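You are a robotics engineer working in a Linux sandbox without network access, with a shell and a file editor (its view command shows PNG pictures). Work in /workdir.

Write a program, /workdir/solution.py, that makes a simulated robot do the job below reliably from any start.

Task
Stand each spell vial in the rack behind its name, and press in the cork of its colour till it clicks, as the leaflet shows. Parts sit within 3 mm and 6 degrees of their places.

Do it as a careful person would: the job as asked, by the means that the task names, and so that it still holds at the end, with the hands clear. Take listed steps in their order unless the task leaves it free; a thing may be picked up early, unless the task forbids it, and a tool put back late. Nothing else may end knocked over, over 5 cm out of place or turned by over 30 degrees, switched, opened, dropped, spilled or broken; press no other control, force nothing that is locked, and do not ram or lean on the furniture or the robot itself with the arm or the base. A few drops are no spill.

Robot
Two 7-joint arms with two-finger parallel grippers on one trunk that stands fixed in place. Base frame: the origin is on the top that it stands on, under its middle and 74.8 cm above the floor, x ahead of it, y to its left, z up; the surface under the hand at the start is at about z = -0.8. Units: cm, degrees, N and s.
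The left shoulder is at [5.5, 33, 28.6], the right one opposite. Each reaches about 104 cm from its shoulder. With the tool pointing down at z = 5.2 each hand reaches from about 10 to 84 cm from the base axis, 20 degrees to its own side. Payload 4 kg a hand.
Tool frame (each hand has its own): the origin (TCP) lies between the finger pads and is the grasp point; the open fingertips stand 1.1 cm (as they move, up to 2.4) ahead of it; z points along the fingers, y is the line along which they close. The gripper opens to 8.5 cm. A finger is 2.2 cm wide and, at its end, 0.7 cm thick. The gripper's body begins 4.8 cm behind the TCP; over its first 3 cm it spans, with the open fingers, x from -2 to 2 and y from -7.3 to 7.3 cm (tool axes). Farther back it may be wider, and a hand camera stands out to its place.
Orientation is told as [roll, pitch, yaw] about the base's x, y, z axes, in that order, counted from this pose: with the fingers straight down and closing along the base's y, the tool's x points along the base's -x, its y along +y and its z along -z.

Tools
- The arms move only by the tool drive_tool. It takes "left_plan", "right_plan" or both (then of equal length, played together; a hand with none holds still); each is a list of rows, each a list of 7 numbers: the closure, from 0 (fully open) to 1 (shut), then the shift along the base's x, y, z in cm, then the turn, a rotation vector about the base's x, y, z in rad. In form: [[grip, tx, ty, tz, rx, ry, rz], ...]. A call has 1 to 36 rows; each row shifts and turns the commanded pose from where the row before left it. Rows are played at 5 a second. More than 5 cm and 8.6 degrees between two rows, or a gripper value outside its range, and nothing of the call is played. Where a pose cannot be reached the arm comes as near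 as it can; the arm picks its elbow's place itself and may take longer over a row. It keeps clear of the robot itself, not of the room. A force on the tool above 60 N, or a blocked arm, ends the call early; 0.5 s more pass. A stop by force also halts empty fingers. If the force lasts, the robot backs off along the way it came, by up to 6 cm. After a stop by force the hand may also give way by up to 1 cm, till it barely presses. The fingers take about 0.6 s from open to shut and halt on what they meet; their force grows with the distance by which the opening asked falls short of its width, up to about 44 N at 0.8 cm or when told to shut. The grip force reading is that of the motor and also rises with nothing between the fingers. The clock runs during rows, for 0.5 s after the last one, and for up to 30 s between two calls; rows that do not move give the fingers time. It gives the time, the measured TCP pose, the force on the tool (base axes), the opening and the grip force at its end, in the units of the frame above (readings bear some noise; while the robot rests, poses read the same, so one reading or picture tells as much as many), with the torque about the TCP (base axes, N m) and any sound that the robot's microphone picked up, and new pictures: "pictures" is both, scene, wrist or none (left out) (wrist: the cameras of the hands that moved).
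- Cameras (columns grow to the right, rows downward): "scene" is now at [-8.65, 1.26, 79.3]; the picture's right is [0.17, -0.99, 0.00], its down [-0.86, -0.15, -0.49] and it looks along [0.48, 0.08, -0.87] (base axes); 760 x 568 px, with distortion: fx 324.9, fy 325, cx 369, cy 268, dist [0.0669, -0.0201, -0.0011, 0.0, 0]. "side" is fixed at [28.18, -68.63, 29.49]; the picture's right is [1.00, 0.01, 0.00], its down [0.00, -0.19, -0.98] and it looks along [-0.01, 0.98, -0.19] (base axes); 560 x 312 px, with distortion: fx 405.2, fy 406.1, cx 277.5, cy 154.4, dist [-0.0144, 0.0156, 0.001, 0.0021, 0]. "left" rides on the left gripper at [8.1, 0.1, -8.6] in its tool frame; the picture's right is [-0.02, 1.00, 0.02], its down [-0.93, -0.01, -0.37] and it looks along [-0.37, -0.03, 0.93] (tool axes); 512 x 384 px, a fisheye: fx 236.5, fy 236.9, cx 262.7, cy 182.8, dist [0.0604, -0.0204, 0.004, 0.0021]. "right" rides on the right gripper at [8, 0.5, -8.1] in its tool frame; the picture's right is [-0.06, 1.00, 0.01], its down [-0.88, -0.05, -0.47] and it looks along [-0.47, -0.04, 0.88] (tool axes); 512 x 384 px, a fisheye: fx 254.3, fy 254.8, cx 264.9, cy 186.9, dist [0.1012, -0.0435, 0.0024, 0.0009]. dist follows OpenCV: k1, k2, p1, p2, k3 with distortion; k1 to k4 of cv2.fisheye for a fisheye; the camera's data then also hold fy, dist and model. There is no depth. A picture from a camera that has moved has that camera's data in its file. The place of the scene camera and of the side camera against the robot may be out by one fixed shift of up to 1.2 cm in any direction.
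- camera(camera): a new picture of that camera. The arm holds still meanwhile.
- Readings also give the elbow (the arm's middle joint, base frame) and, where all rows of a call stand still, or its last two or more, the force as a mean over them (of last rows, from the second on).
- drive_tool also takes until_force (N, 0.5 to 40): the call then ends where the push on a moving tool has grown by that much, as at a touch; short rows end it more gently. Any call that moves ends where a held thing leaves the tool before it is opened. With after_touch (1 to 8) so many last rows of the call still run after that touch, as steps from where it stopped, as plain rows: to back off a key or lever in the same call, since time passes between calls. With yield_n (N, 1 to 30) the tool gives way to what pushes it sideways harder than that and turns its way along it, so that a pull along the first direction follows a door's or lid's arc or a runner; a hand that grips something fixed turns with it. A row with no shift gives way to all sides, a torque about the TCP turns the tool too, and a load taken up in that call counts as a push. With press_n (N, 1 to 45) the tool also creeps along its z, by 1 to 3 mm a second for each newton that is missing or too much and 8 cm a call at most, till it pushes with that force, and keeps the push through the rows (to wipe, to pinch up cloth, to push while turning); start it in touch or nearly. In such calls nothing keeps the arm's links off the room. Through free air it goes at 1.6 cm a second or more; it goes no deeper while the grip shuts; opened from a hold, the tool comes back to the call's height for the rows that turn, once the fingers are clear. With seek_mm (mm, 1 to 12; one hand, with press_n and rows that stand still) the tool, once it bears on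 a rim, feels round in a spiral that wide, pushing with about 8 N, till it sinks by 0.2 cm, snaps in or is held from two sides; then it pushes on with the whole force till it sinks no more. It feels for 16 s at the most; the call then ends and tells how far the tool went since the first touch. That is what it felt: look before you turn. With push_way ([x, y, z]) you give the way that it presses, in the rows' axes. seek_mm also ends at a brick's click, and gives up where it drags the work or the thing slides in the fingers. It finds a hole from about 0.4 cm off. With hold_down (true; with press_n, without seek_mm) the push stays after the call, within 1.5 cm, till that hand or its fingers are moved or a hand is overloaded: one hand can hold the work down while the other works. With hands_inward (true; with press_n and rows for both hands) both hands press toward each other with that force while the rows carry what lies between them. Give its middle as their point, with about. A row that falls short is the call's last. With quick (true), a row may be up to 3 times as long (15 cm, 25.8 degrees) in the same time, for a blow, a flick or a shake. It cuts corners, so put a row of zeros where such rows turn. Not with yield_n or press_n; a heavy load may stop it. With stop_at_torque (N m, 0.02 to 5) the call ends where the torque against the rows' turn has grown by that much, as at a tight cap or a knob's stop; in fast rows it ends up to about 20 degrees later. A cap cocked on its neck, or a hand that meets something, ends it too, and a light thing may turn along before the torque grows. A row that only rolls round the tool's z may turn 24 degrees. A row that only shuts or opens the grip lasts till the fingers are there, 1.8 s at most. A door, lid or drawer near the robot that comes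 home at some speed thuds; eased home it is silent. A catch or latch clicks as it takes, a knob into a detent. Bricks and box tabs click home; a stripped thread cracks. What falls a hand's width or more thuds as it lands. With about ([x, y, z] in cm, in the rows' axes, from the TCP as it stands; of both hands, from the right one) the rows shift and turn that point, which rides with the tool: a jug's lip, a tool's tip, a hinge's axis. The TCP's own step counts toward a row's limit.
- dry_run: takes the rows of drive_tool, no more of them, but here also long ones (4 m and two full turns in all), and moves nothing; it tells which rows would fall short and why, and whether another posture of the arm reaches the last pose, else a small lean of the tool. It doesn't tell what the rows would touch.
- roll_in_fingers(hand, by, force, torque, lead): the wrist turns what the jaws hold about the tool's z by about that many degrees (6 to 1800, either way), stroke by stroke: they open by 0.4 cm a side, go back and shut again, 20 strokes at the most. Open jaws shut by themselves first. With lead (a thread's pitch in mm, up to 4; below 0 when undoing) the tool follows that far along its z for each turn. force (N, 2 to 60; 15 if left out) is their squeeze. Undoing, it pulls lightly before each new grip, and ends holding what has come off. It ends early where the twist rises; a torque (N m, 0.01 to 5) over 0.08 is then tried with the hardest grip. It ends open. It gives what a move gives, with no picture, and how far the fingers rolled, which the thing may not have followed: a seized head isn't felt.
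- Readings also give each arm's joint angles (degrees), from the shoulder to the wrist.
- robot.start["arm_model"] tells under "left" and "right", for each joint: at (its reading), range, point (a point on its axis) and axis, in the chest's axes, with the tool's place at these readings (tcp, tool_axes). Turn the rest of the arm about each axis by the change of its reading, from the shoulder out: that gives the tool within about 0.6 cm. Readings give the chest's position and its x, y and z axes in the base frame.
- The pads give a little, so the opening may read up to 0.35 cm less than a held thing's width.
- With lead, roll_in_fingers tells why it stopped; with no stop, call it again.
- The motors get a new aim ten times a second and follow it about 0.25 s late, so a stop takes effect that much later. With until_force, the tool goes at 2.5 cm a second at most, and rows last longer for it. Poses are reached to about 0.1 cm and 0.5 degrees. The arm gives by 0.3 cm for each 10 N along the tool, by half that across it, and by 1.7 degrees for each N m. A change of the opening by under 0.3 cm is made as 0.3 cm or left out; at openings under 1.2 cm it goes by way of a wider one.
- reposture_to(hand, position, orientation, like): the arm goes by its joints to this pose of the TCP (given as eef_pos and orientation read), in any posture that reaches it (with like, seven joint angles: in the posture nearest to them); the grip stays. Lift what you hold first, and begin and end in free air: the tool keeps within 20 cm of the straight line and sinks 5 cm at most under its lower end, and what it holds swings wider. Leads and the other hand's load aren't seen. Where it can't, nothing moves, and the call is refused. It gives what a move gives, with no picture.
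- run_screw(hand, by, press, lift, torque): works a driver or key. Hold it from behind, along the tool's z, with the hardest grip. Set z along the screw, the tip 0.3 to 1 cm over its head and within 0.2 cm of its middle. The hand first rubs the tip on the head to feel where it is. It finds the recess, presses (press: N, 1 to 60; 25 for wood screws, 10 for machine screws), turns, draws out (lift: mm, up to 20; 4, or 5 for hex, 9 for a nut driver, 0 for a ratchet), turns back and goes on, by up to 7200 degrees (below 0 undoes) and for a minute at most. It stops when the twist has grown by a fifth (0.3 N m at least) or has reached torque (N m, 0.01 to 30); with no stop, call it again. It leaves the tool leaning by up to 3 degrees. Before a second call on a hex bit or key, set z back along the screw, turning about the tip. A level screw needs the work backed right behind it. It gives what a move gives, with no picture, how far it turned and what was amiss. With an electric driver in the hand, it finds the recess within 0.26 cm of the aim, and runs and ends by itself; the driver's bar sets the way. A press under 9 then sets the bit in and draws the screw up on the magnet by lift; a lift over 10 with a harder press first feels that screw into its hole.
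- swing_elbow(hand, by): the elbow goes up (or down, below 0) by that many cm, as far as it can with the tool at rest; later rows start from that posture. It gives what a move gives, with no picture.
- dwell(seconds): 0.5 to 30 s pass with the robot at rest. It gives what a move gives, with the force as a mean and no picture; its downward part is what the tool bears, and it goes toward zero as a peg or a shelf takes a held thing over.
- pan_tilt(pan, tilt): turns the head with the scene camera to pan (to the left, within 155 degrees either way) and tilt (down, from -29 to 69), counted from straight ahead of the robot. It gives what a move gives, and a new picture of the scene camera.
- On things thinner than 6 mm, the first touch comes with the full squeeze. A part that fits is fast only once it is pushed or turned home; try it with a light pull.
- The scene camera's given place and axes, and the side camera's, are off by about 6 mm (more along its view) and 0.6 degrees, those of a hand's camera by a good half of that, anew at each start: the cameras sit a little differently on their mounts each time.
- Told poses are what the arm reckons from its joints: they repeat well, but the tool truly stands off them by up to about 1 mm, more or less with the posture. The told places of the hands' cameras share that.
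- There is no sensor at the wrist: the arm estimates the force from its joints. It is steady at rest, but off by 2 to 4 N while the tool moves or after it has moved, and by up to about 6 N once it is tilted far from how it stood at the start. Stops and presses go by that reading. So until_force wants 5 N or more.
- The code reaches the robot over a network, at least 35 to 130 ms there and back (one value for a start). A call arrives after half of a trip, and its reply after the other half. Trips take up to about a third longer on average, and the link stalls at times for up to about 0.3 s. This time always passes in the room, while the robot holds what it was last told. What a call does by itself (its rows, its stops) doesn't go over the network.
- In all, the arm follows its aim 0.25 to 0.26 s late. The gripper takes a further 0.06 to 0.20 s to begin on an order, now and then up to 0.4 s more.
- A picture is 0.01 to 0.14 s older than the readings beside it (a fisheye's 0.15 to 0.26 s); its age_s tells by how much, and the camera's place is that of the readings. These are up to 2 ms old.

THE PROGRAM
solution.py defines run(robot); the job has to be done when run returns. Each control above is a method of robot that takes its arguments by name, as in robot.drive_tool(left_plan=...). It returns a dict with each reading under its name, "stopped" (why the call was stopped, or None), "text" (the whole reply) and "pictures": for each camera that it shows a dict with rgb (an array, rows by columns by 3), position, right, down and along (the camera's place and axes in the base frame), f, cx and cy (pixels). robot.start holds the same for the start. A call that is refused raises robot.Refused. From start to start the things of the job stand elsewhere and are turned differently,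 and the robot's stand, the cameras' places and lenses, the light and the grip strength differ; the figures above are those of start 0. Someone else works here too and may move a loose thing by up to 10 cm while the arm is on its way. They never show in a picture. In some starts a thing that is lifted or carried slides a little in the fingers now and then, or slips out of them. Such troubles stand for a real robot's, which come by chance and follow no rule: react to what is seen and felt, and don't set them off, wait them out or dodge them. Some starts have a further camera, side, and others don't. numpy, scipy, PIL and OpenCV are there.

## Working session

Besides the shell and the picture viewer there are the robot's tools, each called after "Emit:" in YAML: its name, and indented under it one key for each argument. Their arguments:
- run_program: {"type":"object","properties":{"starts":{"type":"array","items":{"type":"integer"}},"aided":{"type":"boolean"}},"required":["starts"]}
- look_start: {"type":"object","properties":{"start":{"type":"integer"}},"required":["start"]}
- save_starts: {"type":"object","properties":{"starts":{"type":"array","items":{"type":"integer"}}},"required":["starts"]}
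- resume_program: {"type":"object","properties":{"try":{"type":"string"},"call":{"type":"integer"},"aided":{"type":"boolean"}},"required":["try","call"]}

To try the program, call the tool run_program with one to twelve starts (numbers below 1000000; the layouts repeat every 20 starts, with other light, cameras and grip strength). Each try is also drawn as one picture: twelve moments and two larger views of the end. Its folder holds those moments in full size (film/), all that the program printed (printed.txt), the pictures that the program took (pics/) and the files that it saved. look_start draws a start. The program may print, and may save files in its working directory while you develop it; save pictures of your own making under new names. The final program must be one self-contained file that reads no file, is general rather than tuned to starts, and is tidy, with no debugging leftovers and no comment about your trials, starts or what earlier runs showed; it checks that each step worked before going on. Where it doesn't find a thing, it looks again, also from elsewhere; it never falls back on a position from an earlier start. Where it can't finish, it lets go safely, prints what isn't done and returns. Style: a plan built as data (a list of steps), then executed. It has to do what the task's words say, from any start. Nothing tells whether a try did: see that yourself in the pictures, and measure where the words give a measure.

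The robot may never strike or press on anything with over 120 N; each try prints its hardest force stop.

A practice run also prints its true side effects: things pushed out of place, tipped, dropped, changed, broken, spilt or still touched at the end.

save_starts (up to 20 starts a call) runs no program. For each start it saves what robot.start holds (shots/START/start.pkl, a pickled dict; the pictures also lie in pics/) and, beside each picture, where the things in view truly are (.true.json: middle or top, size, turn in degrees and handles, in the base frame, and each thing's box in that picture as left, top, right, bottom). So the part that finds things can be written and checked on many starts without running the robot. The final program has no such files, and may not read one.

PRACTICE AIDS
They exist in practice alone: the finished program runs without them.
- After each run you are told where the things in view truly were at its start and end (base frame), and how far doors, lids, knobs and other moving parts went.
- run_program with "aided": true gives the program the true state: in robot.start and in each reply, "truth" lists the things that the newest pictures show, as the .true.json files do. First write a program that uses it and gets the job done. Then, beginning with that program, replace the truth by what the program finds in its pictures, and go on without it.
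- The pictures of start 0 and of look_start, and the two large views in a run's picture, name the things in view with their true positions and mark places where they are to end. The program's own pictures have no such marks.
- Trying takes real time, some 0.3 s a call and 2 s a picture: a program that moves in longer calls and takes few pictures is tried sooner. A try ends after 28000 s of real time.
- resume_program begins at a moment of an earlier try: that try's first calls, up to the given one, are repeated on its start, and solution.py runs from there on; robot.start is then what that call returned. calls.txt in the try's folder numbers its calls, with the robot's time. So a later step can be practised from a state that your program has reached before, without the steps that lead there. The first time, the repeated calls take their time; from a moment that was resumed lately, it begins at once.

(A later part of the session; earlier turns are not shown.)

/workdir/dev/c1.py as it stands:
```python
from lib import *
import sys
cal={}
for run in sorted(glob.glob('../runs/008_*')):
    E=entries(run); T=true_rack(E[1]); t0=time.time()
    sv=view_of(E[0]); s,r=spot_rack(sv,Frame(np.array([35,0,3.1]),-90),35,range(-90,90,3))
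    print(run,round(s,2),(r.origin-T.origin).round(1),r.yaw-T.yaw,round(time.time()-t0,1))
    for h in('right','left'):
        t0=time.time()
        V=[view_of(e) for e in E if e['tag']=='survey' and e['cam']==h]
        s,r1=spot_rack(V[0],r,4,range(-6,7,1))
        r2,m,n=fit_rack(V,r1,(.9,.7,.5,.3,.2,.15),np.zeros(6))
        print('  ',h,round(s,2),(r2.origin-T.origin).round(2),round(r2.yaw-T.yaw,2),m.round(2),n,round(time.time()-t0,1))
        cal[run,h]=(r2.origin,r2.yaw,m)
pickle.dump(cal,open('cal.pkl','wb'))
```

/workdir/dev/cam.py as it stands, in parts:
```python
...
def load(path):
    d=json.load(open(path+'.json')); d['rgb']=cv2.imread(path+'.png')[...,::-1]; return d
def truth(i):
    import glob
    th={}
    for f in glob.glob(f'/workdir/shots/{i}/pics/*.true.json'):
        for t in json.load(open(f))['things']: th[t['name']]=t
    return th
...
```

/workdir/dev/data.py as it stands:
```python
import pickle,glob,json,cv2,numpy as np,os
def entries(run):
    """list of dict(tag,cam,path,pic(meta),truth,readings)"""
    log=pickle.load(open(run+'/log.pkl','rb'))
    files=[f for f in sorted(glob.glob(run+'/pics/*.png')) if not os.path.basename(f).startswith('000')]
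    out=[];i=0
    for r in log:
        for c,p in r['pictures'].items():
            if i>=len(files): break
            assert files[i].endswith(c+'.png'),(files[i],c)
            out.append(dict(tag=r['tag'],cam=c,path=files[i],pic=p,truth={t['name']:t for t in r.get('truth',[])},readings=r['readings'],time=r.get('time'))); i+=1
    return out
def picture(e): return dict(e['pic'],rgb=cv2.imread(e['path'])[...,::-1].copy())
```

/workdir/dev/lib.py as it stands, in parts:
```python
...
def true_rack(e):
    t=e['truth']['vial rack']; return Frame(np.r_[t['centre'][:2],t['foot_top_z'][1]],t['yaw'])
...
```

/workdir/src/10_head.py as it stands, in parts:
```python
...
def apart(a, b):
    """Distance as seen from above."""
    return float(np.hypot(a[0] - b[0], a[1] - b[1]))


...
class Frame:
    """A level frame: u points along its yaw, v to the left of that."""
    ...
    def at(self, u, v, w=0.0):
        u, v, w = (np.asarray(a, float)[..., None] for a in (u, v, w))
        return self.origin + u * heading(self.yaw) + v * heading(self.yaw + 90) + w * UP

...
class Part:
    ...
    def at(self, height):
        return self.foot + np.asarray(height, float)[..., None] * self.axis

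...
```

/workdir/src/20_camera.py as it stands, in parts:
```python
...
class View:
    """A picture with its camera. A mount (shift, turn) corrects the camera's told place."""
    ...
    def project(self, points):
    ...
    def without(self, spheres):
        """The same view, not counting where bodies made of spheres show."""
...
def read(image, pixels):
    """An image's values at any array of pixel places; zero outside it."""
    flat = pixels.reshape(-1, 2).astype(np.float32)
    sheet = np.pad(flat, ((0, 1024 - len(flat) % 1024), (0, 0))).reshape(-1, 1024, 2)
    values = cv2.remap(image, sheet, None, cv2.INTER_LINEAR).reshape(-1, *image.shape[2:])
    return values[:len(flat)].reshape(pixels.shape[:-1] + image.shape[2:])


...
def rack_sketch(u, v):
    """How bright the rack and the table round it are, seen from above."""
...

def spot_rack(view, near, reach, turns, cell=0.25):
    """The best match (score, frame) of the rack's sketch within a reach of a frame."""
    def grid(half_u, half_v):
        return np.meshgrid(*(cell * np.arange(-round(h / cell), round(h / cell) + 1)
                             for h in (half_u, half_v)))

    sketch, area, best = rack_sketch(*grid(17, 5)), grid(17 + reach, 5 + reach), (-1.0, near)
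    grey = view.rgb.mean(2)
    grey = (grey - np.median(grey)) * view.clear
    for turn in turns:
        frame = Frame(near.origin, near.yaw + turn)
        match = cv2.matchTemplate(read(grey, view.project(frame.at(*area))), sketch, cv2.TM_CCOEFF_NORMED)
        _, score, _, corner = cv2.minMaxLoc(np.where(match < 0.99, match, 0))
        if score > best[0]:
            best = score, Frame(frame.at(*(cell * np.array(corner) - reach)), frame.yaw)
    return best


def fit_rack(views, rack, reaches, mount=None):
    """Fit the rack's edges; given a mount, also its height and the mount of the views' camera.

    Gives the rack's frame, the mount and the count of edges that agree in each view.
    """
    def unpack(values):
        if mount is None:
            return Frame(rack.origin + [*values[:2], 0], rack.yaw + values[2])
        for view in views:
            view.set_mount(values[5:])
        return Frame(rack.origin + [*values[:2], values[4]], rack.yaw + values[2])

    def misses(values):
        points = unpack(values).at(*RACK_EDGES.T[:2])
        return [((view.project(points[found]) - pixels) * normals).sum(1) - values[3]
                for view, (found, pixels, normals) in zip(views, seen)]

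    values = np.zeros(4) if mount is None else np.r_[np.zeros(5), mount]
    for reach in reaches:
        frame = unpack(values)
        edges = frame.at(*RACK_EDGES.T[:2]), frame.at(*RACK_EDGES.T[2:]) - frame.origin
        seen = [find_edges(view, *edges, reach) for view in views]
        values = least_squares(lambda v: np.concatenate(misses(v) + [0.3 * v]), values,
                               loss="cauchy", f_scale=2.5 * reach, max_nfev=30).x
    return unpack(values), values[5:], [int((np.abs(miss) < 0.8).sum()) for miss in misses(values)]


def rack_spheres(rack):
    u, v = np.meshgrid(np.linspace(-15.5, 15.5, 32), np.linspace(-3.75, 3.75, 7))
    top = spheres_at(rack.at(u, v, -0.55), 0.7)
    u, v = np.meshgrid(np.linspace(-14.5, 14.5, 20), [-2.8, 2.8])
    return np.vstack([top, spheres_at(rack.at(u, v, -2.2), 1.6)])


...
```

View /workdir/pics/m.png

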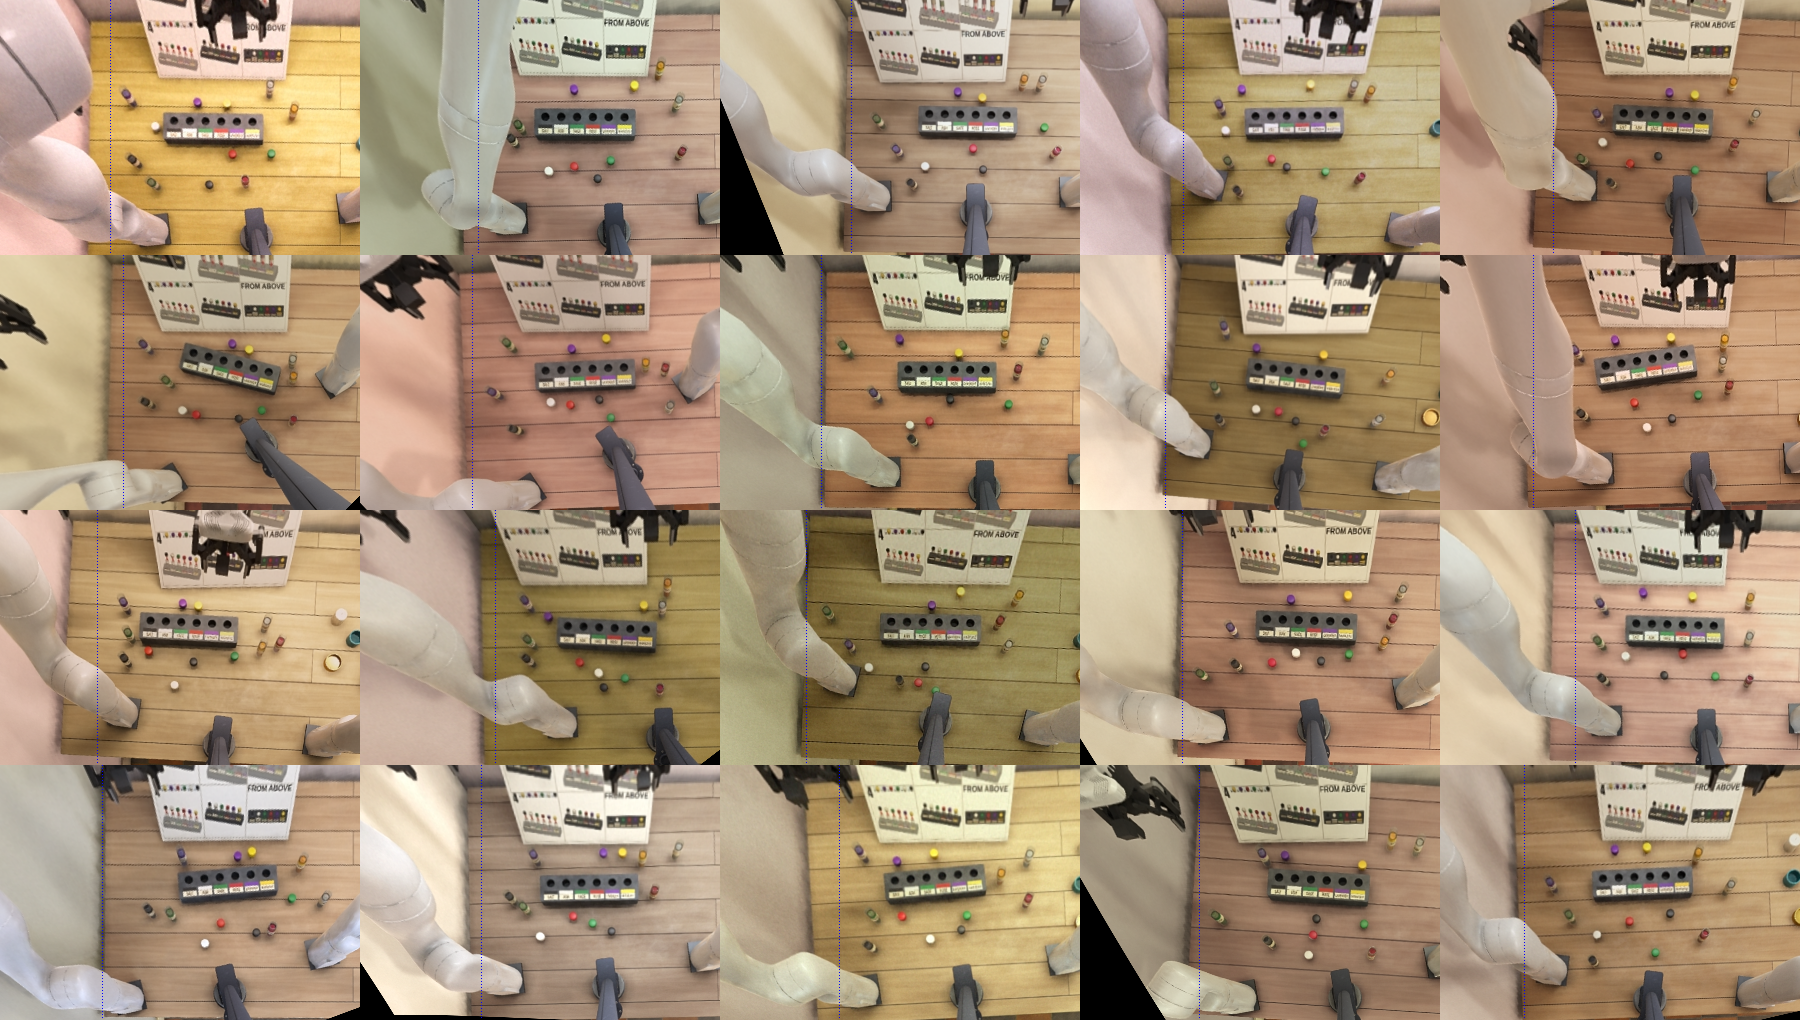

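```bash
cd /workdir && python3 - <<'E'
c=open('src/20_camera.py').read()
i=c.index('def spot_rack'); j=c.index('def fit_rack')
c=c[:i]+'''def spot_rack(view, near, reach, turns, cell=0.25):
    """The best match (score, frame) of the rack's sketch within a reach of a frame."""
    def grid(half_u, half_v):
        return np.meshgrid(*(cell * np.arange(-round(h / cell), round(h / cell) + 1)
                             for h in (half_u, half_v)))

    def crisp(image):
        """Brings out what repeats from hole to hole."""
        return image - 0.7 * cv2.blur(image, (round(5 / cell), 1))

    sketch, area, best = crisp(rack_sketch(*grid(17, 4))), grid(17 + reach, 4 + reach), (0.0, near)
    grey = view.rgb.mean(2)
    grey = (grey - np.median(grey)) * view.clear
    for turn in turns:
        frame = Frame(near.origin, near.yaw + turn)
        from_above = crisp(read(grey, view.project(frame.at(*area))))
        scores = cv2.matchTemplate(from_above, sketch, cv2.TM_CCOEFF_NORMED)
        _, score, _, corner = cv2.minMaxLoc(np.where(scores < 0.99, scores, 0))
        if score > best[0]:
            best = score, Frame(frame.at(*(cell * np.array(corner) - reach)), frame.yaw)
    return best


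'''+c[j:]
open('src/20_camera.py','w').write(c)
E
cd dev && cat > c9.py <<'E'
from lib import *
from cam import truth
for i in range(40):
    st=pickle.load(open(f'../shots/{i}/start.pkl','rb')); v=View(st['pictures']['scene'],np.zeros(6)); T=truth(i); t0=time.time()
    s,r=spot_rack(v,Frame(np.array([35,0,3.1]),-90),35,range(-90,90,3)); R=true_rack(dict(truth=T))
    s2,_=spot_rack(v.without(rack_spheres(R)*[1,1,1,3]),Frame(np.array([35,0,3.1]),-90),35,range(-90,90,3))
    print(i,'%.2f/%.2f %.1f'%(s,s2,apart(r.origin,R.origin)),r.yaw-R.yaw,end='\n' if i%5==4 else ' | ')
E
python3 c9.py; python3 c1.py | cut -c1-70 | grep -v runs | paste - -
```

```text
0 0.68/0.79 1.7 -2.0 | 1 0.73/0.37 0.9 0.0 | 2 0.68/0.79 2.3 -1.0 | 3 0.69/0.35 0.8 1.0 | 4 0.68/0.84 0.5 -1.0
5 0.68/0.34 0.4 1.0 | 6 0.71/0.56 0.4 1.0 | 7 0.70/0.49 0.6 1.0 | 8 0.66/0.34 0.8 2.0 | 9 0.69/0.84 0.5 1.0
10 0.69/0.35 0.8 0.0 | 11 0.67/0.35 0.3 -1.0 | 12 0.65/0.32 0.0 -1.0 | 13 0.70/0.33 0.3 0.0 | 14 0.75/0.56 1.0 -1.0
15 0.73/0.34 0.2 -1.0 | 16 0.69/0.34 1.2 0.0 | 17 0.69/0.84 0.9 1.0 | 18 0.63/0.35 1.2 -1.0 | 19 0.70/0.30 0.3 0.0
20 0.71/0.39 1.3 1.0 | 21 0.71/0.33 0.4 0.0 | 22 0.68/0.99 1.3 -1.0 | 23 0.68/0.79 0.4 0.0 | 24 0.71/0.99 0.9 -1.0
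25 0.62/0.66 0.1 1.0 | 26 0.69/0.40 1.0 -2.0 | 27 0.71/0.99 0.5 1.0 | 28 0.69/0.99 1.0 -1.0 | 29 0.64/0.59 0.8 1.0
30 0.75/0.98 1.6 0.0 | 31 0.68/0.91 1.8 2.0 | 32 0.68/0.97 0.5 -1.0 | 33 0.68/0.79 0.5 0.0 | 34 0.68/0.32 0.8 2.0
35 0.72/0.30 0.6 -1.0 | 36 0.73/0.91 1.5 0.0 | 37 0.61/0.99 1.7 1.0 | 38 0.68/0.37 0.3 -1.0 | 39 0.70/0.31 0.3 0.0
   right 0.72 [-0.   -0.02 -0.05] -0.17 [ 0.15 -0.04  0.18 -0.33 -0.09	   left 0.67 [-0.07  0.    0.  ] -0.17 [ 0.22 -0.05 -0.17 -0.35  0.   
   right 0.67 [0.02 0.01 0.01] -0.15 [ 0.12 -0.06 -0.23 -0.33  0.12 -0	   left 0.67 [0.01 0.08 0.04] -0.19 [ 0.05 -0.04 -0.95 -0.21 -0.01 -0.
   right 0.69 [-0.06  0.   -0.02] 0.38 [ 0.27 -0.18  0.18 -0.25 -0.09 	   left 0.64 [-0.03  0.04 -0.03] 0.26 [-0.28 -0.09  0.18  0.04 -0.05  
   right 0.66 [-0.05 -0.02 -0.03] -0.05 [-0.11 -0.08 -0.21 -0.12 -0.05	   left 0.65 [-0.02 -0.09 -0.01] 0.11 [-0.11 -0.07 -0.49 -0.25  0.09 -
   right 0.58 [-0.03  0.06 -0.03] 0.59 [-0.09 -0.18  0.83 -0.2   0.37 	   left 0.57 [-0.08  0.05  0.1 ] 0.35 [0.39 0.3  0.7  0.15 0.3  0.15] 
   right 0.66 [ 0.05  0.12 -0.08] -0.43 [ 0.47 -0.3  -0.44 -0.48  0.11	   left 0.68 [-0.01  0.07  0.  ] -0.49 [-0.08 -0.03  0.3  -0.15  0.24 
   right 0.64 [ 0.07  0.06 -0.02] -0.25 [ 0.24 -0.06  0.53  0.01 -0.11	   left 0.66 [ 0.01  0.01 -0.03] -0.24 [ 0.23 -0.15 -0.5  -0.6   0.29 
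   right 0.69 [ 0.09  0.09 -0.18] -0.24 [ 0.27  0.09  0.37 -0.09  0.36	   left 0.69 [ 0.03 -0.01 -0.06] -0.27 [ 0.09  0.22 -0.33  0.15  0.18 
   right 0.74 [-0.08 -0.08 -0.02] -0.39 [-0.1   0.02 -0.31 -0.19  0.41	   left 0.65 [-0.03 -0.03 -0.13] -0.6 [ 0.25 -0.27  0.19  0.08 -0.02 -
   right 0.61 [-0.01 -0.05  0.14] 0.44 [-0.09  0.34 -0.46  0.2   0.52 	   left 0.67 [0.01 0.05 0.01] 0.18 [ 0.15  0.01  0.45 -0.28 -0.15 -0. 
```

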